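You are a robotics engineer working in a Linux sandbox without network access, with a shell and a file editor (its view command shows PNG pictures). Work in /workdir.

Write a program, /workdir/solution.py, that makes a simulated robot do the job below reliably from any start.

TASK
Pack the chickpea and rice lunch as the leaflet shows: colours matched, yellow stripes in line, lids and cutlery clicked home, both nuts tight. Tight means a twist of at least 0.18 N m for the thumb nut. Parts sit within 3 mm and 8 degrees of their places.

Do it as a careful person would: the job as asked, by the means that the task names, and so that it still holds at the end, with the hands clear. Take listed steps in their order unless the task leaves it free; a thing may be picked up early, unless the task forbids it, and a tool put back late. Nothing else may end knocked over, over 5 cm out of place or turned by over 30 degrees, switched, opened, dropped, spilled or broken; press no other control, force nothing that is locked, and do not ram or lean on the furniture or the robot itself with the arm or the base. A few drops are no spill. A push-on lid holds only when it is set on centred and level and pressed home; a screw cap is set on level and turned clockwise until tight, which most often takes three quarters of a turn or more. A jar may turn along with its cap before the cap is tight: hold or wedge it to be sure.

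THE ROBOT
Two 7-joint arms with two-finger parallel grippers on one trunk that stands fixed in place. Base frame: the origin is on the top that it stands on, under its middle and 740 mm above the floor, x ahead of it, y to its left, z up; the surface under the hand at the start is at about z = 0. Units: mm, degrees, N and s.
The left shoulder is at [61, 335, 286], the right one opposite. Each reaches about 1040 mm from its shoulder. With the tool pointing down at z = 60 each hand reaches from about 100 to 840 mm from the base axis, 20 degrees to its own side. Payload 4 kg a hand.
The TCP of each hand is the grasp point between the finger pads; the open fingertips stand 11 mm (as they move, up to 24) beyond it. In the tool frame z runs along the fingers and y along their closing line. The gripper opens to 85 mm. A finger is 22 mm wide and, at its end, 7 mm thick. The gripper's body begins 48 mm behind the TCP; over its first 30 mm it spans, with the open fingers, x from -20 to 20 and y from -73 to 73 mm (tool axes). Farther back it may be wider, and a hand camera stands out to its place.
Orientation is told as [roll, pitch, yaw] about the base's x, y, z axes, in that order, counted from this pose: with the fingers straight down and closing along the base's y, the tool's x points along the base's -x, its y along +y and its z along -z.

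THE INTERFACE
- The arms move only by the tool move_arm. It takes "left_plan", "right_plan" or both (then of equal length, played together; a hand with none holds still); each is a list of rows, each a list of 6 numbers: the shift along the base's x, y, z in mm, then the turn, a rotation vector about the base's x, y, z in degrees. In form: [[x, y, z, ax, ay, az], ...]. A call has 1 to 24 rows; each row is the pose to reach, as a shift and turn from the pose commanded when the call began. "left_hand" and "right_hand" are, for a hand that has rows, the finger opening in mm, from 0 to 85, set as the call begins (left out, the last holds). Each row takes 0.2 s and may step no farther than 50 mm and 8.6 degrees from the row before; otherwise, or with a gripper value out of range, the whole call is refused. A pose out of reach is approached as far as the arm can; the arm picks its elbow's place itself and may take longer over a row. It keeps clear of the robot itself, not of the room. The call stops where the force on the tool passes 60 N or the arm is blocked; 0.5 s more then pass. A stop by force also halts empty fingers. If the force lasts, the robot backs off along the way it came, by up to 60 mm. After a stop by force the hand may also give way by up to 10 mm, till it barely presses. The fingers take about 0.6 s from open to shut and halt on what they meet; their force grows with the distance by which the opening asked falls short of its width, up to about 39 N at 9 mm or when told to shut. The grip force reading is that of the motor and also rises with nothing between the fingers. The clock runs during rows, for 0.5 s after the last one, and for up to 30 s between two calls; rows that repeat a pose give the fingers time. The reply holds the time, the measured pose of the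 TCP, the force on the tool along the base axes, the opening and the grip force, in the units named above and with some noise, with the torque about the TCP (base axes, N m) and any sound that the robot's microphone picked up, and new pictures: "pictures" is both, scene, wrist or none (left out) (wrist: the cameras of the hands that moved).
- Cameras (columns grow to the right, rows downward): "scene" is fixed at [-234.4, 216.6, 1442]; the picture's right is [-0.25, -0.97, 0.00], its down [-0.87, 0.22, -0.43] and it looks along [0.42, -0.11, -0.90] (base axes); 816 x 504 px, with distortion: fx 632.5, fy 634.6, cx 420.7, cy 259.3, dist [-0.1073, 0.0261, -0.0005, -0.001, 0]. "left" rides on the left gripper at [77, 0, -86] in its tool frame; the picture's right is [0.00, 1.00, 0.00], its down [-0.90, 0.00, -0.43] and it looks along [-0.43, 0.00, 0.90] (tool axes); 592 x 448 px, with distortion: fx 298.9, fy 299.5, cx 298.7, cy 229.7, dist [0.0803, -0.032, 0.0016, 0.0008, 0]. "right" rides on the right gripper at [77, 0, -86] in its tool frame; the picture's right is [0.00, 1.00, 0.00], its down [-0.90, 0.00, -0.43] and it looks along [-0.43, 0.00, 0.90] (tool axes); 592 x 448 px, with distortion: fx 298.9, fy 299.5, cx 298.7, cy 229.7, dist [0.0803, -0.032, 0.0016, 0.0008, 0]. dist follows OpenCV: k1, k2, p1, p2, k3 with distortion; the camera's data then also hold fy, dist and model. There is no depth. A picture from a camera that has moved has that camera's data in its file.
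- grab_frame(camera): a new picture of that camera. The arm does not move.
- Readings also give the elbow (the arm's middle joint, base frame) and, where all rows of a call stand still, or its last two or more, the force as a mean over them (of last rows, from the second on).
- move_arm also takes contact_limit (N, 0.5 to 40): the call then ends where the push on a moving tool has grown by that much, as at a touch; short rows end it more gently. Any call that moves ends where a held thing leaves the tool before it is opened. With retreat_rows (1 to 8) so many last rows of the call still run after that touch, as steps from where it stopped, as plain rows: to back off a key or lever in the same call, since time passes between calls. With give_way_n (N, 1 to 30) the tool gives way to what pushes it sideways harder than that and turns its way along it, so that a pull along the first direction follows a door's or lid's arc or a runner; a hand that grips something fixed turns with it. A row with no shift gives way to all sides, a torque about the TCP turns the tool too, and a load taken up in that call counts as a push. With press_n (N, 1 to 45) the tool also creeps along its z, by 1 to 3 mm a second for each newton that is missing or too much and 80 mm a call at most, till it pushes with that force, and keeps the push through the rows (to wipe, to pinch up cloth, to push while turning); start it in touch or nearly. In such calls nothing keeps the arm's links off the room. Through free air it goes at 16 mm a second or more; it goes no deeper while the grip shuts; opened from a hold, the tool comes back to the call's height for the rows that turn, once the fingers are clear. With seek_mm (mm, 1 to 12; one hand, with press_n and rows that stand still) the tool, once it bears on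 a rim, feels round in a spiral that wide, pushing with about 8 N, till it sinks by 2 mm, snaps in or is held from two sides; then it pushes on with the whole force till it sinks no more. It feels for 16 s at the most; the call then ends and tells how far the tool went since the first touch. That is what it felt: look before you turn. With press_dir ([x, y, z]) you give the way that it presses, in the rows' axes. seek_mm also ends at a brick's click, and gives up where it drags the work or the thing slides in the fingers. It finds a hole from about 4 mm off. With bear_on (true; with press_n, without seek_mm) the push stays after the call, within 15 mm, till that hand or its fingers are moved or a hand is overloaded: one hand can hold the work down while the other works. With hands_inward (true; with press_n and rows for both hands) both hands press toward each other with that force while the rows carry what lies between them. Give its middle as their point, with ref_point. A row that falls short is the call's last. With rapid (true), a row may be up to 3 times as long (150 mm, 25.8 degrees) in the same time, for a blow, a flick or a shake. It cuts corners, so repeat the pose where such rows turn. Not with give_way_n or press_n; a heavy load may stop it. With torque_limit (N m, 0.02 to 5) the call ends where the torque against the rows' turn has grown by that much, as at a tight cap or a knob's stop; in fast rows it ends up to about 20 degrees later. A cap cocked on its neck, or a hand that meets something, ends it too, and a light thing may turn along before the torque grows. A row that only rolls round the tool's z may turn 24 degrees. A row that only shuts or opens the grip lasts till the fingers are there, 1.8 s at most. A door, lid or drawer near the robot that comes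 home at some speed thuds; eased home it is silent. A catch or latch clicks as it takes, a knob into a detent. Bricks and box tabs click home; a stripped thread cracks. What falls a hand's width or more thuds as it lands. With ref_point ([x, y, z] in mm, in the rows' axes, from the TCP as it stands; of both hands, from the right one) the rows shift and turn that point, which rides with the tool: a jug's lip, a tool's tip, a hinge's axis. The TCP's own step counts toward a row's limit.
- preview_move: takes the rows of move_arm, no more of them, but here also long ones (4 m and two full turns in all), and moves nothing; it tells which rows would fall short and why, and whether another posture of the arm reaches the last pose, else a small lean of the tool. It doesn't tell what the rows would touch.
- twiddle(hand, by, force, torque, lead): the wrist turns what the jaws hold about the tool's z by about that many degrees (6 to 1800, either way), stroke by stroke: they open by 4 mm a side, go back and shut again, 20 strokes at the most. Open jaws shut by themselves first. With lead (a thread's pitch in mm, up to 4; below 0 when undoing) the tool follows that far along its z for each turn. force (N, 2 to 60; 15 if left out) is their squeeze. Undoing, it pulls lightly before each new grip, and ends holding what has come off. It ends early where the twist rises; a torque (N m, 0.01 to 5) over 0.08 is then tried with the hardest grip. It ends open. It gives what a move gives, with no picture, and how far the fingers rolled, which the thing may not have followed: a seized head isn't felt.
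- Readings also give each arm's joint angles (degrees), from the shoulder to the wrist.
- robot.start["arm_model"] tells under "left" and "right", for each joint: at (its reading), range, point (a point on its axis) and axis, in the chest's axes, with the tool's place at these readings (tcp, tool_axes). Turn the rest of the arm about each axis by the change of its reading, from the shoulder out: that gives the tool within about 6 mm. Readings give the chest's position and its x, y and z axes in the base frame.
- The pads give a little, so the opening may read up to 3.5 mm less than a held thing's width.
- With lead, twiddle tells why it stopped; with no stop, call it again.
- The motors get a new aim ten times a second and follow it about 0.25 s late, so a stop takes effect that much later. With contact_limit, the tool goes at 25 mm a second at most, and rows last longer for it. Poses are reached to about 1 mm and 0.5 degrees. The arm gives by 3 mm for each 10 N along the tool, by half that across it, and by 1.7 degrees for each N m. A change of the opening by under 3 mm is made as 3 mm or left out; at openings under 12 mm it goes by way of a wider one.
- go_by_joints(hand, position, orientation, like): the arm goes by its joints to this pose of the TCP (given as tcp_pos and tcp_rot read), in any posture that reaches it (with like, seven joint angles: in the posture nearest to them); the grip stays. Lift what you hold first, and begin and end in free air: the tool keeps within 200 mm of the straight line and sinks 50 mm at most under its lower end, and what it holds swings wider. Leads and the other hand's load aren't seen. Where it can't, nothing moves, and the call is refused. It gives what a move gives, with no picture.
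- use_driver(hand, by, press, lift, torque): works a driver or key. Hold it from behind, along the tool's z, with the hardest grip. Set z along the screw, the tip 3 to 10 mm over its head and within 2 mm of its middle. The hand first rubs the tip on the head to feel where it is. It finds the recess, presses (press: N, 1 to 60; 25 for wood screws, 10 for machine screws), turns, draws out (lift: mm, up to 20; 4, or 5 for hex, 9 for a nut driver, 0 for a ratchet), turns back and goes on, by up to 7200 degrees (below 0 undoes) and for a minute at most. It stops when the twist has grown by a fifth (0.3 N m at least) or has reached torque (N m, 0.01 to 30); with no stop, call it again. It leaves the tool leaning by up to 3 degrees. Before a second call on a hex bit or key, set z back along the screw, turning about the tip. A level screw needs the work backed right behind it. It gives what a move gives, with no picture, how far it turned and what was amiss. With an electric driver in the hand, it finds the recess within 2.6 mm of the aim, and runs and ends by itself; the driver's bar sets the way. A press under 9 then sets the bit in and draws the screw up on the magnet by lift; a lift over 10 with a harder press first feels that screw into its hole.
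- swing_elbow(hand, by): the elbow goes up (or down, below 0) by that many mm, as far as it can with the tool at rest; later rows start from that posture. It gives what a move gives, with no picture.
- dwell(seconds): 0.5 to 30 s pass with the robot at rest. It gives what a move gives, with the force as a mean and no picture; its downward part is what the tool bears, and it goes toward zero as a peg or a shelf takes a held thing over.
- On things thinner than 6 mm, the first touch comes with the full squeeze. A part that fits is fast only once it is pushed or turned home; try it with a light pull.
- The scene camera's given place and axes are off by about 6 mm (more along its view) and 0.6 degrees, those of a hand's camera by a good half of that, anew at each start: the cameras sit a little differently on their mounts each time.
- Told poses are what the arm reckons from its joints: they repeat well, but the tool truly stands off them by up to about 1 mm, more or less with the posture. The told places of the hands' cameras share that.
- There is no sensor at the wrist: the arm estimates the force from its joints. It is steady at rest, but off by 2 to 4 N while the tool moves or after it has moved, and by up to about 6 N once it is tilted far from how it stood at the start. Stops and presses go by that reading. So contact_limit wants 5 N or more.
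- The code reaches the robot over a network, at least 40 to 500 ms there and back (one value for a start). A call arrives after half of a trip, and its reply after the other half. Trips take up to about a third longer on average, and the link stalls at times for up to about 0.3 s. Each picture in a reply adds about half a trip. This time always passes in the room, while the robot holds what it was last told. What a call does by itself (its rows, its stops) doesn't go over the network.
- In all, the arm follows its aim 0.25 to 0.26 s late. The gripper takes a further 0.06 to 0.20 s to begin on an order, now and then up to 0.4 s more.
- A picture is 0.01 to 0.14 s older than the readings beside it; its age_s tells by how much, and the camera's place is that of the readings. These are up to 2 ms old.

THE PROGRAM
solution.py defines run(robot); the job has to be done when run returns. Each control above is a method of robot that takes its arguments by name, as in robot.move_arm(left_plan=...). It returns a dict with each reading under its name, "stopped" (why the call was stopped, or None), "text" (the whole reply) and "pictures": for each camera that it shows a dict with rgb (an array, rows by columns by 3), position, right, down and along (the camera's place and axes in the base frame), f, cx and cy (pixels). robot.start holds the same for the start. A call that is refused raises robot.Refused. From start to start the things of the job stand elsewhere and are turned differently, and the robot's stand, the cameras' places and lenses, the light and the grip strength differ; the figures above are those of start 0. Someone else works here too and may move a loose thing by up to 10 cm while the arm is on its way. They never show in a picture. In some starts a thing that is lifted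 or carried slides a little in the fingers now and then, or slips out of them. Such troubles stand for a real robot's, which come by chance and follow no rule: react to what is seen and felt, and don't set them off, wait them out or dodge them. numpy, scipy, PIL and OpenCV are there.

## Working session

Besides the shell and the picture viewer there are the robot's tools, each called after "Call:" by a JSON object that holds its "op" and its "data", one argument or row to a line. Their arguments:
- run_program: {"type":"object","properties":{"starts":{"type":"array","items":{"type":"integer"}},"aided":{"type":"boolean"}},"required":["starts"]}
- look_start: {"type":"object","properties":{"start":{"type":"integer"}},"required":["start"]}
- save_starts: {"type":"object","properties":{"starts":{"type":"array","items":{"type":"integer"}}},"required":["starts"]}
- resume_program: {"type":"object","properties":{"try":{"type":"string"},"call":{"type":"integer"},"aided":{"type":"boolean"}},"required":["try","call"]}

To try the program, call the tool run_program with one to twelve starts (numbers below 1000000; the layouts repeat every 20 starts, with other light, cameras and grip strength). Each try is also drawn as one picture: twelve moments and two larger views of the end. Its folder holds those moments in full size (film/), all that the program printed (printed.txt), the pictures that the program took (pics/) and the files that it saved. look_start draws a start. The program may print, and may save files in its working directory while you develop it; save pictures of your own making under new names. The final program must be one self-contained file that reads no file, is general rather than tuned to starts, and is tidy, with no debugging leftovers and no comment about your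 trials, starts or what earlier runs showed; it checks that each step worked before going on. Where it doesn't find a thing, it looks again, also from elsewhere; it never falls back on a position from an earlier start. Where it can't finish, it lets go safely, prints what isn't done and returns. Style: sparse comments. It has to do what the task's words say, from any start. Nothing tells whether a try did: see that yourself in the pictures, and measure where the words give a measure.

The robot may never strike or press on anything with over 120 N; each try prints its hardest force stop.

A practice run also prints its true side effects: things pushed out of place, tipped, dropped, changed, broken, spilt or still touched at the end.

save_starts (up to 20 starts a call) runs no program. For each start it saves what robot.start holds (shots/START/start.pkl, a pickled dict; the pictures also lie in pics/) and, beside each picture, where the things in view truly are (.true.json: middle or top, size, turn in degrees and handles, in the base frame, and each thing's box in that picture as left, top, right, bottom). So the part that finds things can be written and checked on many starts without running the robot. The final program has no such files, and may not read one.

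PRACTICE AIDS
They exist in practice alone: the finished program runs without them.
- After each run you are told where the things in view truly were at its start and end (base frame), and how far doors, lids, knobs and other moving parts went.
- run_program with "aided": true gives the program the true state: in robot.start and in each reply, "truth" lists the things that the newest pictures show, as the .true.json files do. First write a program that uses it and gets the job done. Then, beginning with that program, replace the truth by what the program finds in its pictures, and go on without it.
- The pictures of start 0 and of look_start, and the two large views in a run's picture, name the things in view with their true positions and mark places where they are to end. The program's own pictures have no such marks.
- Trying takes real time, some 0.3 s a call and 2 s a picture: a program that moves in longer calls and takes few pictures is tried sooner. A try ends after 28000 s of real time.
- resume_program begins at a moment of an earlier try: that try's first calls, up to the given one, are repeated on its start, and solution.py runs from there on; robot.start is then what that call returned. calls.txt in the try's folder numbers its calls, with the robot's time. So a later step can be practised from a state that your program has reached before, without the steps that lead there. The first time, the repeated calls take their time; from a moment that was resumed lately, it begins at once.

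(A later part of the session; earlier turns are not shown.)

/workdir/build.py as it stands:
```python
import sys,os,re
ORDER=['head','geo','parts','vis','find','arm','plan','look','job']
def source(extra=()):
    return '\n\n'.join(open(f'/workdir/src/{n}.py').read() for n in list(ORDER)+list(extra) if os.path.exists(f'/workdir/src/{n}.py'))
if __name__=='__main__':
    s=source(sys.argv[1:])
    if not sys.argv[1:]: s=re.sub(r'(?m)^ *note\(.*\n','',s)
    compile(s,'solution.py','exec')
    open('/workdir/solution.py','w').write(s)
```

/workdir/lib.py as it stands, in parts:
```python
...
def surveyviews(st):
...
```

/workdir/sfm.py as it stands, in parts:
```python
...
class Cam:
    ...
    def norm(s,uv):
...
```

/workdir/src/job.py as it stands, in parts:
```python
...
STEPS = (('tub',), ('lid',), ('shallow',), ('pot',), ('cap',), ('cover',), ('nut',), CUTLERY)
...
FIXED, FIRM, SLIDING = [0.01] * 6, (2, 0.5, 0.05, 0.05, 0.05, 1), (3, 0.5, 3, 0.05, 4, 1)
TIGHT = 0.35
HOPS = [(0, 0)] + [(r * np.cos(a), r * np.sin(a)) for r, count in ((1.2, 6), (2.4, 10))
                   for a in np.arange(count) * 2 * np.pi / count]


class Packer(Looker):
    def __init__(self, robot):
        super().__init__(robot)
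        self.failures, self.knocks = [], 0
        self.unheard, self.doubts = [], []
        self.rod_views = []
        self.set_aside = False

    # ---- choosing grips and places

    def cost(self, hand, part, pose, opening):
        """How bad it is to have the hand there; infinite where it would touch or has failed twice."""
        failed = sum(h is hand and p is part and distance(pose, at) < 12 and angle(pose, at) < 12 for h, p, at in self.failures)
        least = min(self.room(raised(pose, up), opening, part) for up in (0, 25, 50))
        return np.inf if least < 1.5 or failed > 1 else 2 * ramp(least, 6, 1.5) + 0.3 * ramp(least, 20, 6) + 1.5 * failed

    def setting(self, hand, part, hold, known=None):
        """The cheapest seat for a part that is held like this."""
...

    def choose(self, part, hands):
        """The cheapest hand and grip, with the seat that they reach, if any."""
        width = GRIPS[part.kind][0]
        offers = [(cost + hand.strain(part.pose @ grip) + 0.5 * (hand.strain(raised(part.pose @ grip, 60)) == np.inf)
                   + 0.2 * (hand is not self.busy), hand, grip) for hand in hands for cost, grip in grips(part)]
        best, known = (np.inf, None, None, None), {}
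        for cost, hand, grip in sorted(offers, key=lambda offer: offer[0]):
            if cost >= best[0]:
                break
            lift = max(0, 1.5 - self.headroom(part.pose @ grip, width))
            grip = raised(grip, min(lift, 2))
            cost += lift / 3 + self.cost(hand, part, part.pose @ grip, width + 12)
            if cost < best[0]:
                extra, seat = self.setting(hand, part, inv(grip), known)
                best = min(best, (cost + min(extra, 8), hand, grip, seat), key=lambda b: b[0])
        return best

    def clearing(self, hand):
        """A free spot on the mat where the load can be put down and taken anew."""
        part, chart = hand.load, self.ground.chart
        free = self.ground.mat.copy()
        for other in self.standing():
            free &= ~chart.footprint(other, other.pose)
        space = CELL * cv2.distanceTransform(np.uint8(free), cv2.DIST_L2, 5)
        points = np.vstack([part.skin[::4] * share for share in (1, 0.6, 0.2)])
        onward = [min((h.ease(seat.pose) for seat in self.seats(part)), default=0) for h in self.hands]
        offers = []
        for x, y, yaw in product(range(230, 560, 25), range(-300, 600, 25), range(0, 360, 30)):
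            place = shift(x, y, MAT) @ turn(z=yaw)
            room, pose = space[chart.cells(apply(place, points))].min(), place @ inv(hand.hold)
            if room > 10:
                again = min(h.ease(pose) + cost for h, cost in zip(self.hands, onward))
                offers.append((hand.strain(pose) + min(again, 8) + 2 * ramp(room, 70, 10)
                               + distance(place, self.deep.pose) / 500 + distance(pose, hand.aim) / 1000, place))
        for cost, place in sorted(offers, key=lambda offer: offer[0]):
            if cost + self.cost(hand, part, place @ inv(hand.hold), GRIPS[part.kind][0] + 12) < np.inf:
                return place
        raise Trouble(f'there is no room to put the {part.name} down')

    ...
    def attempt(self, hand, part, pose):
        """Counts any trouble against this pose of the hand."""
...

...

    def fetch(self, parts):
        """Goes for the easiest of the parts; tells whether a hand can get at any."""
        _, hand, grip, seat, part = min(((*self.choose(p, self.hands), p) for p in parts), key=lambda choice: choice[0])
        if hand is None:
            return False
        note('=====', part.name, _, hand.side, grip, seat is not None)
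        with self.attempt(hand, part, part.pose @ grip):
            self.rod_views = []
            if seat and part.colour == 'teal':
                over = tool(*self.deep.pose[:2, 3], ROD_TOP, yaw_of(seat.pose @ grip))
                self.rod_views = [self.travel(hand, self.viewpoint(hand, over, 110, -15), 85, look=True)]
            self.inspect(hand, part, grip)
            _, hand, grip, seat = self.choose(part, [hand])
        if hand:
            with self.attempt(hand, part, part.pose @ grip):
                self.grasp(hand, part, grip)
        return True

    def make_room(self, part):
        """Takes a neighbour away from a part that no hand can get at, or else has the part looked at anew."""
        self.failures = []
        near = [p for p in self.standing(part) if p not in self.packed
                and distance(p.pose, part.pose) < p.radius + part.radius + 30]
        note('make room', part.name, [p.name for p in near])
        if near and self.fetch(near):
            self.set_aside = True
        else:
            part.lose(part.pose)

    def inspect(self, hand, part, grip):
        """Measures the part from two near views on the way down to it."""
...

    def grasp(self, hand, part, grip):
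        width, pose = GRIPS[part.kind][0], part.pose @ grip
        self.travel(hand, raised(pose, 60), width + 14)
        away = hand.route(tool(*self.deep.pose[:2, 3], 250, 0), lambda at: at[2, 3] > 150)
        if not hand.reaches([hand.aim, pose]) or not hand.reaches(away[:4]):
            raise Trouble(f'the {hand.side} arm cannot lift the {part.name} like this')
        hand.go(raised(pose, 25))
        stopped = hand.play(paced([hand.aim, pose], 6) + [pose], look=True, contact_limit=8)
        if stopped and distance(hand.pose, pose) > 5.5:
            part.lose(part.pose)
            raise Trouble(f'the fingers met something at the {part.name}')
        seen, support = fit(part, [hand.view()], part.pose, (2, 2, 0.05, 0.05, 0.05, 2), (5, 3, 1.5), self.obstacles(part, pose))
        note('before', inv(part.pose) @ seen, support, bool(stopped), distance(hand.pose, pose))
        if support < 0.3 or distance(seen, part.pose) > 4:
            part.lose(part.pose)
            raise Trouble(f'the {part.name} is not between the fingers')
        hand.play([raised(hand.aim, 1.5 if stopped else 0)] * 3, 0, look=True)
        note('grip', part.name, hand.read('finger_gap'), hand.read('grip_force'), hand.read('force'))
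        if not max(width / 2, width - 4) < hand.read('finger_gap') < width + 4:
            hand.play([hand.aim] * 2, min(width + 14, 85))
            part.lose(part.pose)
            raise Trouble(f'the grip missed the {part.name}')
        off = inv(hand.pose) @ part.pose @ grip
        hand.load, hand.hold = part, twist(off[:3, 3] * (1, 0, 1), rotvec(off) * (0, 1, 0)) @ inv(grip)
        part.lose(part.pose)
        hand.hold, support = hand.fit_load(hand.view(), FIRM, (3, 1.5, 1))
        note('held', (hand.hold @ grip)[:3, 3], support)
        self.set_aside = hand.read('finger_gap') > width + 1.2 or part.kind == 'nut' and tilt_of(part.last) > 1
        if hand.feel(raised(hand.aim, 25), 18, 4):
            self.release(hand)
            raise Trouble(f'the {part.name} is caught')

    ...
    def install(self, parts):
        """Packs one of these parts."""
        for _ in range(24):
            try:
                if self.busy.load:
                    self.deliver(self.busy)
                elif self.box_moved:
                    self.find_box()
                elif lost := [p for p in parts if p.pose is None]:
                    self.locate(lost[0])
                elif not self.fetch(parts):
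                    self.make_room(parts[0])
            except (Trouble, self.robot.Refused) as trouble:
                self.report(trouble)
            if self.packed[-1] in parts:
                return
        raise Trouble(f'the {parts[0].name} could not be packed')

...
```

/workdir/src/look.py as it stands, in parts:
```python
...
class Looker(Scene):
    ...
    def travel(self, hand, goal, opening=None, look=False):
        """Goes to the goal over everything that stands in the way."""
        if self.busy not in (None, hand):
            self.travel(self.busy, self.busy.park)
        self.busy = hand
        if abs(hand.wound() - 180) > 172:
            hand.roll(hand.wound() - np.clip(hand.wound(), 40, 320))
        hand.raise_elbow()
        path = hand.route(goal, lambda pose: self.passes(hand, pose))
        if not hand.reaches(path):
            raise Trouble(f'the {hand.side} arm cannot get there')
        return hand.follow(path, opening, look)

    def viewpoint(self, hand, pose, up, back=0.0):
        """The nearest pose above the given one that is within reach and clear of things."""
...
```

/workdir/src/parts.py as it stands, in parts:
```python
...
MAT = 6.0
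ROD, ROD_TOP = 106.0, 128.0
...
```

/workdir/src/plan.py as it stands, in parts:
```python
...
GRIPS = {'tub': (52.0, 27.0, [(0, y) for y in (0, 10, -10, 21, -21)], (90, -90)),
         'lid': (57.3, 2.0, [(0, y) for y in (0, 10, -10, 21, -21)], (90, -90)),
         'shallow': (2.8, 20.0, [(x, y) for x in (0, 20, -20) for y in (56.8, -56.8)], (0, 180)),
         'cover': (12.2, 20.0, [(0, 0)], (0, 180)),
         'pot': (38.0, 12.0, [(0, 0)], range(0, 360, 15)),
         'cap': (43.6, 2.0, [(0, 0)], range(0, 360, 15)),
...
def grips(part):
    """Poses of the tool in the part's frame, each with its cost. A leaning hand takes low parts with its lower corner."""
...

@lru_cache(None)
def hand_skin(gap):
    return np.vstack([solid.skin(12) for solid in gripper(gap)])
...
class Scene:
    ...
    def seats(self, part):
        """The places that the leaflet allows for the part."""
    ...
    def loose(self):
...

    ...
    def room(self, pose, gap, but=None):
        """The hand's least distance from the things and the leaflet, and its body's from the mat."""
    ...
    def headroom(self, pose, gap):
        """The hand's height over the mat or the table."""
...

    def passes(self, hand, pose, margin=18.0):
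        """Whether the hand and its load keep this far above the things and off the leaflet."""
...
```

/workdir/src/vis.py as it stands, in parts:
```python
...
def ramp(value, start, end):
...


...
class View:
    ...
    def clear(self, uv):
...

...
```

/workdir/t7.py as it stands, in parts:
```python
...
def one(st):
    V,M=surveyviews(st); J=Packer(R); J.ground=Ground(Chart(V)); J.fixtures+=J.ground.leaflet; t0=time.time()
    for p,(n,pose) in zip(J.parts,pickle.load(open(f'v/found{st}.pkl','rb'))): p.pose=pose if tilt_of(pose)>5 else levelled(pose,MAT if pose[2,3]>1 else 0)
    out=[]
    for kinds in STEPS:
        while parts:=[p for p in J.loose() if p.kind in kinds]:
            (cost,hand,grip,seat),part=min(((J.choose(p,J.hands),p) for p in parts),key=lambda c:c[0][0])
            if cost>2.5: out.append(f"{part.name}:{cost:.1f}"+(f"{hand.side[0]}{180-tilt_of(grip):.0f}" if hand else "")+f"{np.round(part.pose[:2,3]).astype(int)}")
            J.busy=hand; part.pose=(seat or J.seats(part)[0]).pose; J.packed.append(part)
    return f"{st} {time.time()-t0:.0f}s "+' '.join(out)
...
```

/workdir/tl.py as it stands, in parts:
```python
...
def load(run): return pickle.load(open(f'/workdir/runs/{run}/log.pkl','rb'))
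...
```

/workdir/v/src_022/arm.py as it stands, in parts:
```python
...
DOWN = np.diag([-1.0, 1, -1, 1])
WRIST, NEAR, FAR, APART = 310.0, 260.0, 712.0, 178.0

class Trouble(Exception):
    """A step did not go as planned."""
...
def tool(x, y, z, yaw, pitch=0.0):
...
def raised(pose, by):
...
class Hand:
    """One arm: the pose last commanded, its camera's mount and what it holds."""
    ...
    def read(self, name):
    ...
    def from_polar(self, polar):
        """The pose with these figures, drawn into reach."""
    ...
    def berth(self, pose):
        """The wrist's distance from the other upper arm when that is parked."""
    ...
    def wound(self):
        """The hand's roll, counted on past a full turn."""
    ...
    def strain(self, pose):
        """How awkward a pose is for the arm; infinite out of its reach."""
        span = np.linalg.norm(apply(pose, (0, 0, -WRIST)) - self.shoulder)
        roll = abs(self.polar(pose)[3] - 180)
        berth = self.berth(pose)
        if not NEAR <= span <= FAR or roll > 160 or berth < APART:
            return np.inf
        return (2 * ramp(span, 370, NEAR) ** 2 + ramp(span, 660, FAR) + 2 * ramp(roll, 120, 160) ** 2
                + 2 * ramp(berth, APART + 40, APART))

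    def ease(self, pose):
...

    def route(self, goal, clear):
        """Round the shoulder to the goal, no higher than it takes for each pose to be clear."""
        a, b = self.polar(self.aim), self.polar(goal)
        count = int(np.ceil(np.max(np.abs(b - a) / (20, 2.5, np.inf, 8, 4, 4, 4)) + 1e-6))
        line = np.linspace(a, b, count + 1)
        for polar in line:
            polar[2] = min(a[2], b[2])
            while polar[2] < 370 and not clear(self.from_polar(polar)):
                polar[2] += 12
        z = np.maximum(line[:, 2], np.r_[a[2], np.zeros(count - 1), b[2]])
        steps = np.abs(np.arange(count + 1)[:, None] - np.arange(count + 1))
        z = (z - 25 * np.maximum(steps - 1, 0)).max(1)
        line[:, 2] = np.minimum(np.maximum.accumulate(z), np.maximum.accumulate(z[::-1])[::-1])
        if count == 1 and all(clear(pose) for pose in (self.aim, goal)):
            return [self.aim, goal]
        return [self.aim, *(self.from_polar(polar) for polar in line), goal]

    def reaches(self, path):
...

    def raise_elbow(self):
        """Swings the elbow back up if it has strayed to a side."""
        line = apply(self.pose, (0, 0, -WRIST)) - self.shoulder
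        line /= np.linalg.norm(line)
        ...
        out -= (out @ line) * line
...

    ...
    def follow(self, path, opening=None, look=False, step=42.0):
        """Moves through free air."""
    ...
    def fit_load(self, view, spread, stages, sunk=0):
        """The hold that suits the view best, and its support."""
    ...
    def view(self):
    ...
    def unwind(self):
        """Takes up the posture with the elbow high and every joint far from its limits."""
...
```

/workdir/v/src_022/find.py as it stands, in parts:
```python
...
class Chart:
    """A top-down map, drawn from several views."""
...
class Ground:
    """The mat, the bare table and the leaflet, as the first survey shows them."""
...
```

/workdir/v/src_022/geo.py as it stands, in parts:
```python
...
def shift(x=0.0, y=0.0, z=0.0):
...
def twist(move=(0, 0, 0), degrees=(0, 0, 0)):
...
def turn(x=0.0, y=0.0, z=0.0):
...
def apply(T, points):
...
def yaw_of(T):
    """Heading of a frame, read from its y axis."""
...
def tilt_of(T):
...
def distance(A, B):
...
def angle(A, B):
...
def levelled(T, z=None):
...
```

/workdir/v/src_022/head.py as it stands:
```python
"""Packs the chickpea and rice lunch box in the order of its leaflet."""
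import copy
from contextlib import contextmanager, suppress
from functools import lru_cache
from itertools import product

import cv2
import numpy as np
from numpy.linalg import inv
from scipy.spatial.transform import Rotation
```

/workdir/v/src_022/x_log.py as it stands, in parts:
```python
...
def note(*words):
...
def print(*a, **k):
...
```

View /workdir/v/a.png

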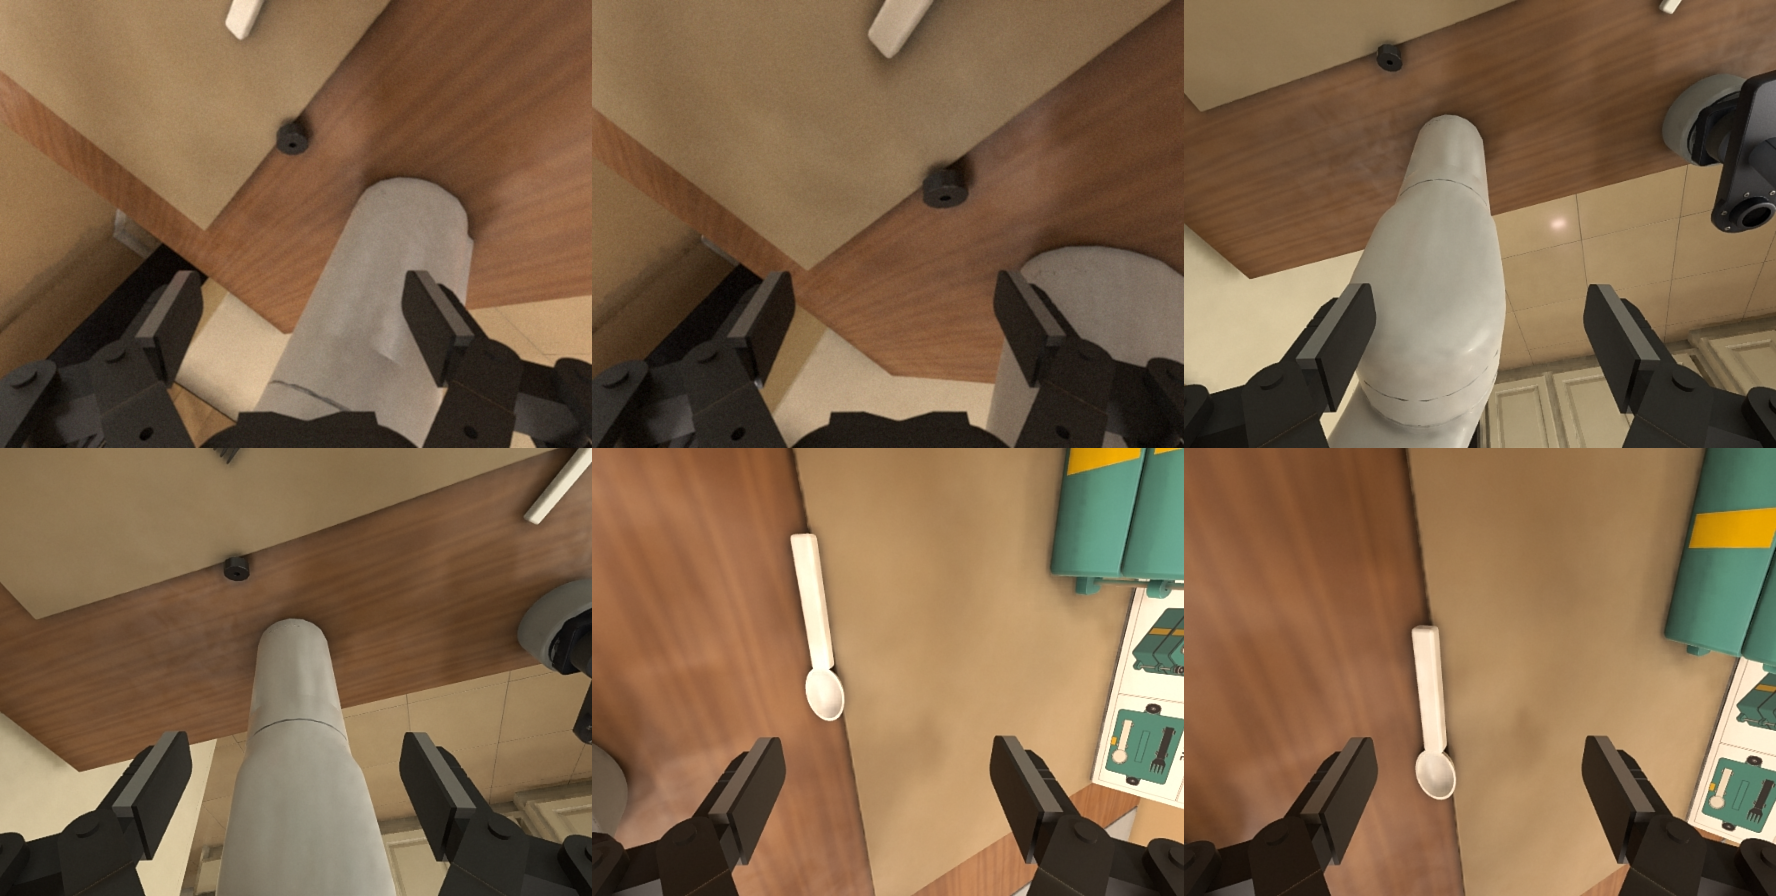

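```bash
cd /workdir; cat > t17.py <<'EOF'
from lib import *
import re, collections
class R: 
    start=pickle.load(open('shots/0/start.pkl','rb'))
H={s:Hand(R,s) for s in ('left','right')}
D=[]
for r in sys.argv[1:]: D+=pickle.load(open(f'runs/{r}/reach.pkl','rb'))
A=np.array([[*(apply(p,(0,0,-WRIST))*(1,H[s].sign,1)),H[s].berth(p),'every' not in t,own,H[s].strain(p)] for s,own,p,path,t in D])
print('rows: wrist x; columns: wrist y (own side +)')
ys=[-400,-250,-170,-90,0,90,170,250,700]
for x0,x1 in ((-200,0),(0,40),(40,80),(80,110),(110,140),(140,200),(200,500)):
    print(x0,x1,['%d/%d'%(A[m,4].sum(),m.sum()) for y0,y1 in zip(ys,ys[1:]) for m in [(A[:,0]>x0)&(A[:,0]<=x1)&(A[:,1]>y0)&(A[:,1]<=y1)&(A[:,3]>178)]])
for b0,b1 in ((160,170),(170,178),(178,190),(190,205),(205,220),(220,250),(250,300)):
    m=(A[:,3]>b0)&(A[:,3]<=b1)&(A[:,0]>100); print('berth',b0,b1,'%d/%d'%(A[m,4].sum(),m.sum()))
m=A[:,6]<np.inf; print('finite strain','%d/%d'%(A[m,4].sum(),m.sum()))
EOF
sed -i '1a import sys' t17.py; python3 t17.py 024_start3 024_start4
```

```text
rows: wrist x; columns: wrist y (own side +)
-200 0 ['0/0', '1/5', '7/36', '4/14', '9/19', '0/8', '0/0', '0/10']
0 40 ['0/0', '1/9', '3/30', '6/24', '1/17', '0/8', '0/0', '0/13']
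40 80 ['0/0', '1/8', '8/66', '2/45', '0/31', '2/13', '0/0', '0/17']
80 110 ['0/0', '2/16', '0/65', '0/26', '0/37', '0/12', '0/0', '0/18']
110 140 ['0/0', '1/27', '3/81', '0/27', '0/43', '0/20', '0/1', '1/18']
140 200 ['0/0', '4/93', '4/163', '1/45', '0/84', '2/58', '0/16', '1/71']
200 500 ['23/369', '7/365', '3/122', '0/12', '0/139', '1/224', '1/216', '8/628']
berth 160 170 10/108
berth 170 178 4/79
berth 178 190 7/115
berth 190 205 3/166
berth 205 220 8/160
berth 220 250 17/383
berth 250 300 11/476
finite strain 96/3044
```

```bash
cd /workdir; cp -r src v/src_023; python3 - <<'EOF'
import re
def sub(f,a,b,n=1):
    s=open(f).read(); assert s.count(a)==n,(f,a,s.count(a)); open(f,'w').write(s.replace(a,b))
sub('src/head.py','import copy\n','import copy\nfrom collections import namedtuple\n')
sub('src/arm.py','''        span = np.linalg.norm(apply(pose, (0, 0, -WRIST)) - self.shoulder)
        roll = abs(self.polar(pose)[3] - 180)
        berth = self.berth(pose)
        if not NEAR <= span <= FAR or roll > 160 or berth < APART:
            return np.inf
        return (2 * ramp(span, 370, NEAR) ** 2 + ramp(span, 660, FAR) + 2 * ramp(roll, 120, 160) ** 2
                + 2 * ramp(berth, APART + 40, APART))
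''','''        wrist = apply(pose, (0, 0, -WRIST))
        span, berth = np.linalg.norm(wrist - self.shoulder), self.berth(pose)
        roll = abs(self.polar(pose)[3] - 180)
        if not NEAR <= span <= FAR or roll > 160 or berth < APART or wrist[0] < TRUNK:
            return np.inf
        return (2 * ramp(span, 370, NEAR) ** 2 + ramp(span, 660, FAR) + 2 * ramp(roll, 120, 160) ** 2
                + 2 * ramp(berth, APART + 40, APART) + 2 * ramp(wrist[0], TRUNK + 50, TRUNK))
''')
sub('src/arm.py','WRIST, NEAR, FAR, APART = 310.0, 260.0, 712.0, 178.0','WRIST, NEAR, FAR, APART, TRUNK = 310.0, 260.0, 712.0, 178.0, 75.0')
sub('src/arm.py','''    def route(self, goal, clear):
        """Round the shoulder to the goal, no higher than it takes for each pose to be clear."""
        a, b = self.polar(self.aim), self.polar(goal)
        count = int(np.ceil(np.max(np.abs(b - a) / (20, 2.5, np.inf, 8, 4, 4, 4)) + 1e-6))
        line = np.linspace(a, b, count + 1)
        for polar in line:
''','''    def route(self, goal, clear, front=180.0):
        """Round the shoulder to the goal, no higher than it takes for each pose to be clear.

        The hand changes its reach, roll and lean at bearings within front of straight ahead."""
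        a, b = self.polar(self.aim), self.polar(goal)
        stops = [a, *(np.r_[p[0], np.clip(p[1], -front, front), p[2:]] for p in (a, b)), b]
        counts = np.ceil(np.max(np.abs(np.diff(stops, axis=0)) / (20, 2.5, np.inf, 8, 4, 4, 4), 1) + (0, 1e-6, 0))
        line = np.vstack([a] + [np.linspace(p, q, int(n) + 1)[1:] for p, q, n in zip(stops, stops[1:], counts)])
        count = len(line) - 1
        for polar in line:
''')
sub('src/arm.py','''    def raise_elbow(self):''','''    def way(self, goal, clear):
        """A route that the arm can follow."""
        for front in (180, 55):
            path = self.route(goal, clear, front)
            if self.reaches(path):
                return path
        raise Trouble(f'the {self.side} arm cannot get there')

    def raise_elbow(self):''')
sub('src/look.py','''        path = hand.route(goal, lambda pose: self.passes(hand, pose))
        if not hand.reaches(path):
            raise Trouble(f'the {hand.side} arm cannot get there')
        return hand.follow(path, opening, look)
''','''        return hand.follow(hand.way(goal, lambda pose: self.passes(hand, pose)), opening, look)
''')
sub('src/plan.py','''@lru_cache(None)
def hand_skin''','''def skews(part):
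    """Turns, in a leaning part's frame, that bring the hand nearer to upright than the part is."""
    _, height, spots, _ = GRIPS[part.kind]
    pivot, axis = shift(*spots[0], height + 4), np.cross((0, 0, 1), part.pose[2, :3])
    return [pivot @ twist(degrees=by * axis / np.linalg.norm(axis)) @ inv(pivot) for by in (12, 25) if by < tilt_of(part.pose)]


@lru_cache(None)
def hand_skin''')
sub('src/job.py','''

class Packer(Looker):''','''Choice = namedtuple('Choice', 'cost part hand grip skew seat', defaults=[None] * 4)


class Packer(Looker):''')
s=open('src/job.py').read()
a=s.index('    def choose(self'); b=s.index('    def clearing(self')
s=s[:a]+'''    def choose(self, part, hands):
        """The cheapest hand and grip, with the seat that they reach, if any. A skew grip reaches none."""
        width, offers = GRIPS[part.kind][0], []
        for skew, hand, (cost, grip) in product([np.eye(4), *skews(part)], hands, grips(part)):
            pose = part.pose @ skew @ grip
            cost += hand.strain(pose) + 0.5 * (hand.strain(raised(pose, 60)) == np.inf) + 0.2 * (hand is not self.busy)
            offers.append((cost + (REGRIP + tilt_of(skew) / 8) * (tilt_of(skew) > 1), hand, grip, skew))
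        best, known = Choice(np.inf, part), {}
        for cost, hand, grip, skew in sorted(offers, key=lambda offer: offer[0]):
            if cost >= best.cost:
                break
            lift = max(0, 1.5 - self.headroom(part.pose @ skew @ grip, width))
            grip, seat = raised(grip, min(lift, 2)), None
            cost += lift / 3 + self.cost(hand, part, part.pose @ skew @ grip, width + 12)
            if cost < best.cost and tilt_of(skew) < 1:
                extra, seat = self.setting(hand, part, inv(grip), known)
                cost += min(extra, REGRIP)
            if cost < best.cost:
                best = Choice(cost, part, hand, grip, skew, seat)
        return best

'''+s[b:]
a=s.index('    def fetch(self'); b=s.index('    def make_room(self')
s=s[:a]+'''    def fetch(self, parts):
        """Goes for the easiest of the parts; tells whether a hand can get at any."""
        cost, part, hand, grip, skew, seat = min((self.choose(p, self.hands) for p in parts), key=lambda c: c.cost)
        if cost == np.inf:
            return False
        note('=====', part.name, cost, hand.side, grip, tilt_of(skew), seat is not None)
        with self.attempt(hand, part, part.pose @ skew @ grip):
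            self.rod_views = []
            if seat and part.colour == 'teal':
                over = tool(*self.deep.pose[:2, 3], ROD_TOP, yaw_of(seat.pose @ grip))
                self.rod_views = [self.travel(hand, self.viewpoint(hand, over, 110, -15), 85, look=True)]
            self.inspect(hand, part, skew @ grip)
        choice = self.choose(part, [hand])
        if choice.hand:
            with self.attempt(hand, part, part.pose @ choice.skew @ choice.grip):
                self.grasp(hand, part, choice.grip, choice.skew)
        return True

'''+s[b:]
open('src/job.py','w').write(s)
sub('src/job.py','TIGHT = 0.35\n','TIGHT = 0.35\nREGRIP = 8.0\n')
sub('src/job.py','min(again, 8)','min(again, REGRIP)')
sub('src/job.py','''    def grasp(self, hand, part, grip):
        width, pose = GRIPS[part.kind][0], part.pose @ grip
        self.travel(hand, raised(pose, 60), width + 14)
        away = hand.route(tool(*self.deep.pose[:2, 3], 250, 0), lambda at: at[2, 3] > 150)
        if not hand.reaches([hand.aim, pose]) or not hand.reaches(away[:4]):
            raise Trouble(f'the {hand.side} arm cannot lift the {part.name} like this')
''','''    def grasp(self, hand, part, grip, skew):
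        width, pose = GRIPS[part.kind][0], part.pose @ skew @ grip
        self.travel(hand, raised(pose, 60), width + 14)
        hand.way(hand.from_polar(np.r_[450, -25 * hand.sign, 200, hand.polar(pose)[3], 0, 0, 0]), lambda at: at[2, 3] > 150)
        if not hand.reaches([hand.aim, pose]):
            raise Trouble(f'the {hand.side} arm cannot get down to the {part.name}')
''')
sub('src/job.py','off = inv(hand.pose) @ part.pose @ grip','off = inv(hand.pose) @ part.pose @ skew @ grip')
sub('src/job.py','''        hand.hold, support = hand.fit_load(hand.view(), FIRM, (3, 1.5, 1))
        note('held', (hand.hold @ grip)[:3, 3], support)
        self.set_aside = hand.read('finger_gap') > width + 1.2 or part.kind == 'nut' and tilt_of(part.last) > 1
''','''        hand.hold = hand.fit_load(hand.view(), FIRM, (3, 1.5, 1))[0]
        note('held', (hand.hold @ grip)[:3, 3])
        self.set_aside = hand.read('finger_gap') > width + 1.2 or tilt_of(part.last if part.kind == 'nut' else skew) > 1
''')
sub('src/job.py','''        failed = sum(h is hand and p is part and distance(pose, at) < 12 and angle(pose, at) < 12 for h, p, at in self.failures)
''','''        failed = sum(ramp(max(distance(pose, at), angle(pose, at)), 30, 10) for h, p, at in self.failures if h is hand and p is part)
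''')
sub('src/job.py','least < 1.5 or failed > 1 else','least < 1.5 or failed > 1.9 else')
sub('src/job.py','for _ in range(24):','for _ in range(32):')
sub('t7.py','(cost,hand,grip,seat),part=min(((J.choose(p,J.hands),p) for p in parts),key=lambda c:c[0][0])','cost,part,hand,grip,skew,seat=min((J.choose(p,J.hands) for p in parts),key=lambda c:c.cost)')
sub('t7.py','{180-tilt_of(grip):.0f}"','{180-tilt_of(grip):.0f}+{tilt_of(skew):.0f}"')
EOF
nproc; free -g | head -2; python3 t7.py
```

```text
2
               total        used        free      shared  buff/cache   available
Mem:               3           0           3           0           0           3
0 47s red lid:2.6r10+0[219 318] yellow cap:3.6l20+0[ 181 -230] blue cap:4.4l30+0[ 283 -392] nut:9.2r10+0[499 -80] nut:10.0r20+0[183 233]
1 36s red tub:4.5l10+0[237 466] white lid:3.0r0+0[195  83] red lid:4.4l20+0[305 370] nut:11.5r30+0[184 277]
2 45s red tub:6.0l20+0[199 457] red lid:2.5r0+0[244 270] white lid:6.0l30+0[191 356] blue cap:3.4l30+0[ 198 -277] green cap:3.9l20+0[ 178 -201] nut:10.3l20+0[564 241]
3 44s red tub:6.5r20+0[182 370] white lid:2.6r0+0[304 283] red lid:3.9l0+0[303 371] yellow cap:3.3l20+0[ 186 -273] nut:9.2r10+0[182 105] fork:2.7r10+0[320 161]
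4 38s red tub:2.6l0+0[356 462] red lid:3.6r10+0[331 330] white lid:6.6l30+0[190 310] nut:10.2l20+0[563 229]
5 35s red tub:3.0l10+0[274 490] white lid:2.8r0+0[311 280] red lid:4.5l10+0[311 368] orange pot:2.7r10+0[186 217] blue pot:3.6l20+0[ 183 -240] nut:14.0r40+12[192 350] spoon:2.6r0+0[186  21]
6 41s red tub:3.6l0+0[253 518] white lid:4.6l10+0[251 345] red lid:5.8l10+0[252 432] green pot:2.9l10+0[ 159 -252] blue cap:2.6r20+0[144 213]
7 33s red tub:2.9l10+0[313 429] white lid:2.9l0+0[347 316] red lid:7.2l30+0[182 392] nut:10.2r10+0[183 220]
8 33s red tub:3.0l0+0[332 474] red lid:5.8l30+0[181 448] white lid:7.8r30+0[175 207] nut:9.5l10+0[563 285] fork:2.7l10+0[356 142]
9 55s red tub:4.7r20+0[178 299] red lid:4.4l10+0[246 476] blue cap:2.6l10+0[178 -14] nut:9.2l10+0[373  95]
10 39s red tub:5.9l20+0[199 468] red lid:2.6l0+0[349 432] white lid:3.8l0+0[304 334] nut:9.8l0+12[186 -27] nut:11.2r30+0[180 311]
11 37s white tub:2.8l10+0[201 539] red tub:3.9l10+0[255 414] red lid:3.3r0+0[256 327] green cap:3.3l30+0[ 141 -304] spoon:inf[133 200]
12 29s red tub:2.5r10+0[175 218] white lid:3.1l10+0[279 495] red lid:3.7r30+0[267 388] yellow cap:3.0l20+0[ 193 -294] nut:11.3l30+0[194 432]
13 41s red tub:3.7l0+0[311 455] red lid:4.1l20+0[310 369] white lid:4.2r20+0[183 224] fork:2.5r10+0[323 182] spoon:3.2r0+0[186  54]
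14 33s white tub:2.5l10+0[236 562] red tub:3.1l0+0[306 461] red lid:3.7l0+0[305 375] white lid:5.2r30+0[188 251] green cap:3.3l30+0[ 192 -263] nut:14.5r40+12[186 346]
15 58s white tub:2.6l0+0[358 444] orange pot:4.8r20+0[ 196 -391] orange cap:3.9l20+0[ 190 -184] yellow cap:5.3l20+0[ 178 -261]
16 49s red tub:12.2l30+0[190 415] red lid:2.9r0+0[308 328] yellow cap:3.3l20+0[ 237 -339] nut:2.8l0+0[575 176] nut:9.2r10+0[216 258]
17 42s red tub:3.0l0+0[289 472] white lid:3.4l10+0[293 297] red lid:4.0l0+0[290 385] nut:11.0r30+0[177 395] spoon:2.7r0+0[187 184]
18 43s red tub:3.4l0+0[301 458] white lid:3.0r0+0[321 288] red lid:3.0r20+0[176 335] nut:9.9r10+0[180  89]
19 25s red tub:6.6l20+0[174 504] white lid:4.1r0+0[303 192] red lid:6.1r10+0[180 190] blue pot:3.4l20+0[ 184 -163] green cap:5.1l30+0[ 177 -388] nut:2.6l0+0[356 331] fork:4.8r10+0[245 325]
```

```bash
cd /workdir; python3 - <<'EOF'
def sub(f,a,b,n=1):
    s=open(f).read(); assert s.count(a)==n,(f,a,s.count(a)); open(f,'w').write(s.replace(a,b))
sub('src/plan.py','''    return [pivot @ twist(degrees=by * axis / np.linalg.norm(axis)) @ inv(pivot) for by in (12, 25) if by < tilt_of(part.pose)]
''','''    turns = {min(tilt_of(part.pose), most) for most in (12, 25)}
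    return [pivot @ twist(degrees=by * axis / np.linalg.norm(axis)) @ inv(pivot) for by in turns if by > 5]
''')
EOF
cat > t18.py <<'EOF'
from lib import *
import sys
class R: 
    start=pickle.load(open('shots/0/start.pkl','rb'))
def setup(st,name,pose=None):
    V,M=surveyviews(st); J=Packer(R); J.ground=Ground(Chart(V)); J.fixtures+=J.ground.leaflet
    for p,(n,q) in zip(J.parts,pickle.load(open(f'v/found{st}.pkl','rb'))): p.pose=q if tilt_of(q)>5 else levelled(q,MAT if q[2,3]>1 else 0)
    part=min((p for p in J.parts if p.name==name),key=lambda p:p.pose[0,3])
    for kinds in STEPS:
        if part.kind in kinds: break
        for p in [p for p in J.loose() if p.kind in kinds]: p.pose=J.seats(p)[0].pose; J.packed.append(p)
    return J,part
if __name__=='__main__':
  for st,name in ((14,'nut'),(5,'nut'),(11,'spoon'),(13,'spoon')):
    J,part=setup(st,name)
    if st==13: part.pose=shift(184.9,57.2,8.4)@turn(y=-40.5)@turn(z=-94.4)
    print(st,part.pose[:3,3],tilt_of(part.pose))
    for h in J.hands:
        c=J.choose(part,[h]); 
        if c.hand:
            P=part.pose@c.skew@c.grip
            print('  ',h.side,round(c.cost,1),'skew',tilt_of(c.skew).round(),'pitch',(180-tilt_of(c.grip)).round(),'lean',(180-tilt_of(P)).round(),'tcp',P[:3,3],'wrist',apply(P,(0,0,-WRIST)),'y',P[:3,1],'strain',h.strain(P),'room',J.room(P,GRIPS[part.kind][0]+12,part),J.headroom(P,GRIPS[part.kind][0]))
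        else: print('  ',h.side,None)
EOF
python3 t18.py
```

```text
14 [186.24 346.37   3.26] 29.231181172000742
   left 16.6 skew 25.0 pitch 40.0 lean 36.0 tcp [191.89 346.94  33.47] wrist [373.03 353.57 284.95] y [ 0.03 -1.    0.01] strain 0.5448981660893826 room 17.41440299178771 1.4947414354423216
   right 14.7 skew 12.0 pitch 40.0 lean 23.0 tcp [186.02 344.4   34.64] wrist [300.86 302.32 319.49] y [-0.22 -0.97 -0.05] strain 0.4189102027851277 room 33.050104110168895 1.4227936379471515
5 [191.78 350.37   4.13] 33.13577001120557
   left 16.6 skew 25.0 pitch 40.0 lean 32.0 tcp [195.49 349.85  33.81] wrist [354.02 308.82 297.03] y [-0.27 -0.96  0.01] strain 0.9449427416071451 room 27.632617938929222 1.4891851387582626
   right 14.0 skew 12.0 pitch 40.0 lean 20.0 tcp [189.53 348.94  33.81] wrist [268.2  280.72 325.8 ] y [-0.49 -0.87 -0.07] strain 0.3166291060564248 room 32.480365781509754 2.773791110416731
11 [133.22 199.53   2.8 ] 9.170729135757714
   left 15.5 skew 9.0 pitch 30.0 lean 30.0 tcp [135.65 215.12  33.99] wrist [102.5   63.7  302.46] y [-0.98  0.21  0.  ] strain 2.3936201272487723 room 32.14730170058423 1.284731092953006
   right 12.5 skew 9.0 pitch 20.0 lean 20.0 tcp [136.57 219.33  34.06] wrist [113.89 115.75 325.36] y [ 0.98 -0.21 -0.  ] strain 0.44424500249022914 room 24.132868404165613 1.2845580873843154
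13 [184.9  57.2   8.4] 40.5
   left 14.3 skew 25.0 pitch 10.0 lean 19.0 tcp [176.67  81.78  35.36] wrist [ 91.11  28.11 328.44] y [-0.96  0.08 -0.27] strain 1.9259001183355748 room 32.647578688912354 1.4943944196795158
   right 12.7 skew 25.0 pitch 0.0 lean 16.0 tcp [176.93  80.13  33.96] wrist [ 94.08  80.13 332.69] y [ 0.96 -0.08  0.27] strain 1.236690090820985 room 33.87706580360653 1.4898622747750068
```

```bash
cd /workdir; python3 - <<'EOF'
import glob,re,numpy as np
for d in sorted(glob.glob('runs/02[123]_*')):
    try: L=open(d+'/log.txt').read()
    except: continue
    J=np.array([eval(m) for m in re.findall(r'(?m)^  view.*(\[[-\d, ]+\])$',L)])
    if len(J): print(d[5:],J.min(0),J.max(0))
EOF
grep -n -B6 -A3 "no room" runs/023_start59/log.txt | cut -c1-170; grep "fall short" runs/023_start55/replies.txt | cut -c1-200; grep -n -B2 "cannot get" runs/023_start55/log.txt | cut -c1-170
```

```text
021_start26 [ -52  -15  -56   30  -37   16 -131] [ 86  70  53 140  54  98 134]
021_start28 [ -49   -9  -46   32  -30    8 -127] [ 78  63  45 139  45  99 134]
021_start30 [ -66   -9  -53   30  -50    4 -140] [ 84  62  42 142  60  99 133]
021_start31 [-38  -9 -31  39  -2  78  36] [ 35  44   6 110  11  98 134]
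021_start32 [-39  -9 -31  38  -2  78  36] [ 35  44   5 110  10  99 134]
021_start33 [ -55   -9  -55   32  -31   12 -137] [ 83  66  44 139  48  98 134]
021_start34 [-38  -9 -32  39  -2  78  36] [ 35  44   6 110  11  98 134]
021_start35 [-38  -9 -32  39  -2  78  36] [ 35  44   5 110  11  98 134]
021_start36 [ -46   -9  -48   31  -30   17 -128] [108  69  52 131  35  99 134]
021_start37 [ -45   -9  -56   32  -54   20 -157] [ 80  71  51 141  73  98 134]
021_start38 [-38  -9 -32  38  -2  78  36] [ 35  44   6 110  11  99 134]
021_start39 [ -51   -9  -55   31  -52   15 -132] [ 86  67  59 139  61  99 133]
022_start29 [ -63  -16  -68   36  -31   17 -149] [ 79  67  47 135  51 100 133]
022_start40 [ -57  -14  -56   34  -57   20 -144] [ 97  64  54 136  41 100 134]
022_start41 [ -62  -16  -67   36  -30   10 -148] [ 89  63  39 139  48 100 133]
022_start42 [-115  -14  -57   32  -38   11 -143] [ 84  67  44 141  62 100 134]
022_start43 [ -61  -14  -57   35  -34   14 -143] [108  64  52 137  71 100 134]
022_start44 [ -57  -14  -58   31  -26   20 -143] [103  72  42 140  59 100 134]
022_start45 [ -78  -20  -58   34  -41   11 -144] [ 89  67  41 141  46 100 134]
022_start51 [ -57  -14  -70   32  -39    5 -145] [116  70  41 135  65 100 134]
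023_start49 [ -93  -14  -60   36  -26   16 -144] [ 85  64  41 135  54 100 133]
023_start52 [ -56  -14  -57   33  -41   13 -143] [ 91  66  60 135  50 102 133]
023_start53 [ -57  -14  -66   35 -175 -101 -143] [154  65  71 142  68 100 141]
023_start54 [ -56  -13  -57   31  -80   -9 -144] [111  71  46 139  50 100 133]
023_start55 [ -57  -14  -56   31  -56   23 -144] [ 82  65  44 140  46 102 134]
023_start56 [ -57  -14  -57   32  -42   27 -143] [ 84  70  42 140  37 100 134]
023_start58 [ -67  -14  -57   32  -26   16 -144] [ 79  66  39 133  67 100 134]
023_start59 [ -80  -16  -64   30  -52   14 -136] [112  67  85 140  54 101 140]
023_start65 [ -63  -14  -57   31  -48   15 -143] [ 95  68  49 134  50 107 134]
329-  call 476 move_arm stopped in row 6 (left hand): the force on the tool changed by as much as was asked; the commanded pose now li ['heard: snap']
330-  press 14 [444.7 53.1 93.5 y30.8 t0.3] True
331-  view 141 call 480 left [443.9 53.5 194.0 y30.8 t0.4] (-0.18 0.28 -0.00) [29, 28, -10, 91, 6, 60, 108]
332-box [468.7 98.9 6.0 y-89.3 t0.0] [-0.0 -0.2 -0.0 y0.1 t0.0] 0.66
333-RESULT yellow cap [-0.2 -0.2 0.0 y-0.0 t0.0] 0.81
334-===== green cap 5.93 left [4.2 4.2 28.7 y-135.0 t30.0] True
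335:TROUBLE there is no room to look from
336-===== green cap 6.05 left [4.2 4.2 28.7 y45.0 t30.0] True
337-  view 142 call 482 left [214.0 -364.4 114.6 y47.2 t28.9] (0.06 0.02 -0.13) [59, 58, -17, 59, -14, 53, 74]
338-  view 143 call 484 left [178.1 -396.5 90.9 y47.7 t29.0] (0.28 0.20 -0.43) [64, 62, -16, 54, -14, 51, 70]
427 preview_move {} => left hand would fall short: row 23, 24 (row 23: the arm would meet the other arm; short by 10.0 mm and 5.0 degrees; no clear posture reaches the last pose from here; it does wit
428 preview_move {} => left hand would fall short: row 23, 24 (row 23: the arm would meet the other arm; short by 18.0 mm and 6.0 degrees; no clear posture reaches the last pose from here; it does wit
429 preview_move {} => left hand would fall short: row 23, 24 (row 23: the arm would meet the other arm; short by 9.0 mm and 8.0 degrees; no clear posture reaches the last pose from here; it does with
313-RESULT orange cap [0.6 -0.1 0.0 y0.0 t0.0] 0.80
314-===== yellow cap 2.88 left [1.4 1.4 26.6 y-135.0 t20.0] True
315:TROUBLE the left arm cannot get there
316-===== yellow cap 3.11 left [1.7 1.0 26.7 y-150.0 t20.0] True
317:TROUBLE the left arm cannot get there
318-===== yellow cap 3.17 left [1.0 1.7 26.6 y-120.0 t20.0] True
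319:TROUBLE the left arm cannot get there
```

```bash
cd /workdir; grep -h -A4 "slipped" runs/02[0123]_*/log.txt | grep -v "^  view" | cut -c1-150; grep -c "slipped" runs/02[0123]_*/log.txt | grep -v ":0"; grep -l "not where it was" runs/02[123]_*/log.txt; grep -h "put down" runs/02[123]_*/log.txt | awk '{print $3,$4}' | sed 's/\[.*//' | sort | uniq -c
```

```text
TROUBLE the red lid slipped out of the fingers
located red lid [326.7 464.5 4.8 y50.9 t4.3]
===== red lid 2.98 left [0.0 -24.4 24.2 y-90.0 t10.0] True
--
TROUBLE the fork slipped out of the fingers
located fork [317.8 187.7 4.6 y-16.1 t2.0]
===== fork 2.24 right [-18.7 0.0 28.9 y-0.0 t10.0] True
--
TROUBLE the blue pot slipped out of the fingers
located blue pot [364.9 -226.0 -3.8 y-1.1 t2.8]
===== blue pot 0.28 left [0.0 0.0 34.9 y165.0 t0.0] True
--
TROUBLE the green pot slipped out of the fingers
located green pot [384.4 -231.2 3.5 y3.4 t2.6]
===== green pot 0.31 left [0.0 0.0 34.9 y-0.0 t0.0] True
--
TROUBLE the fork slipped out of the fingers
located fork [153.8 -34.9 4.4 y148.1 t0.4]
===== fork 1.12 left [-23.0 0.0 27.6 y180.0 t0.0] True
--
TROUBLE the shallow slipped out of the fingers
located shallow [522.2 440.2 5.9 y9.0 t0.0]
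===== shallow 0.00 left [0.0 -56.8 44.3 y180.0 t0.0] True
--
TROUBLE the green cap slipped out of the fingers
located green cap [227.4 23.3 6.1 y-0.0 t0.7]
===== green cap 0.32 left [0.0 0.0 24.2 y-0.0 t0.0] True
--
TROUBLE the orange cap slipped out of the fingers
located orange cap [477.7 -49.6 4.7 y-0.0 t6.6]
===== orange cap 1.07 left [0.0 0.0 26.2 y15.0 t0.0] True
--
TROUBLE the cover slipped out of the fingers
located cover [529.1 391.0 6.0 y154.5 t0.0]
===== cover 0.96 left [0.0 0.0 44.5 y180.0 t0.0] True
--
TROUBLE the nut slipped out of the fingers
located nut [405.9 -24.4 4.8 y0.2 t0.5]
===== nut 0.28 left [0.0 0.0 27.0 y15.0 t0.0] True
runs/021_start33/log.txt:2
runs/022_start29/log.txt:1
runs/022_start40/log.txt:1
runs/022_start51/log.txt:1
runs/023_start52/log.txt:5
runs/021_start28/log.txt
runs/021_start30/log.txt
runs/021_start33/log.txt
runs/021_start37/log.txt
runs/022_start29/log.txt
runs/023_start52/log.txt
runs/023_start65/log.txt
      2 blue pot
      5 cover 
      3 fork 
     20 nut 
      2 orange cap
      2 red lid
      4 red tub
      1 shallow 
      1 spoon 
      1 yellow pot
```

```bash
cd /workdir; python3 - <<'EOF'
def sub(f,a,b,n=1):
    s=open(f).read(); assert s.count(a)==n,(f,a,s.count(a)); open(f,'w').write(s.replace(a,b))
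sub('src/look.py','''        if abs(hand.wound() - 180) > 172:
''','''        if abs(hand.read('joint angles')[4]) > 120 and not hand.load:
            hand.unwind()
        if abs(hand.wound() - 180) > 172:
''')
EOF
python3 build.py x_log
```

```text
(no output)
```

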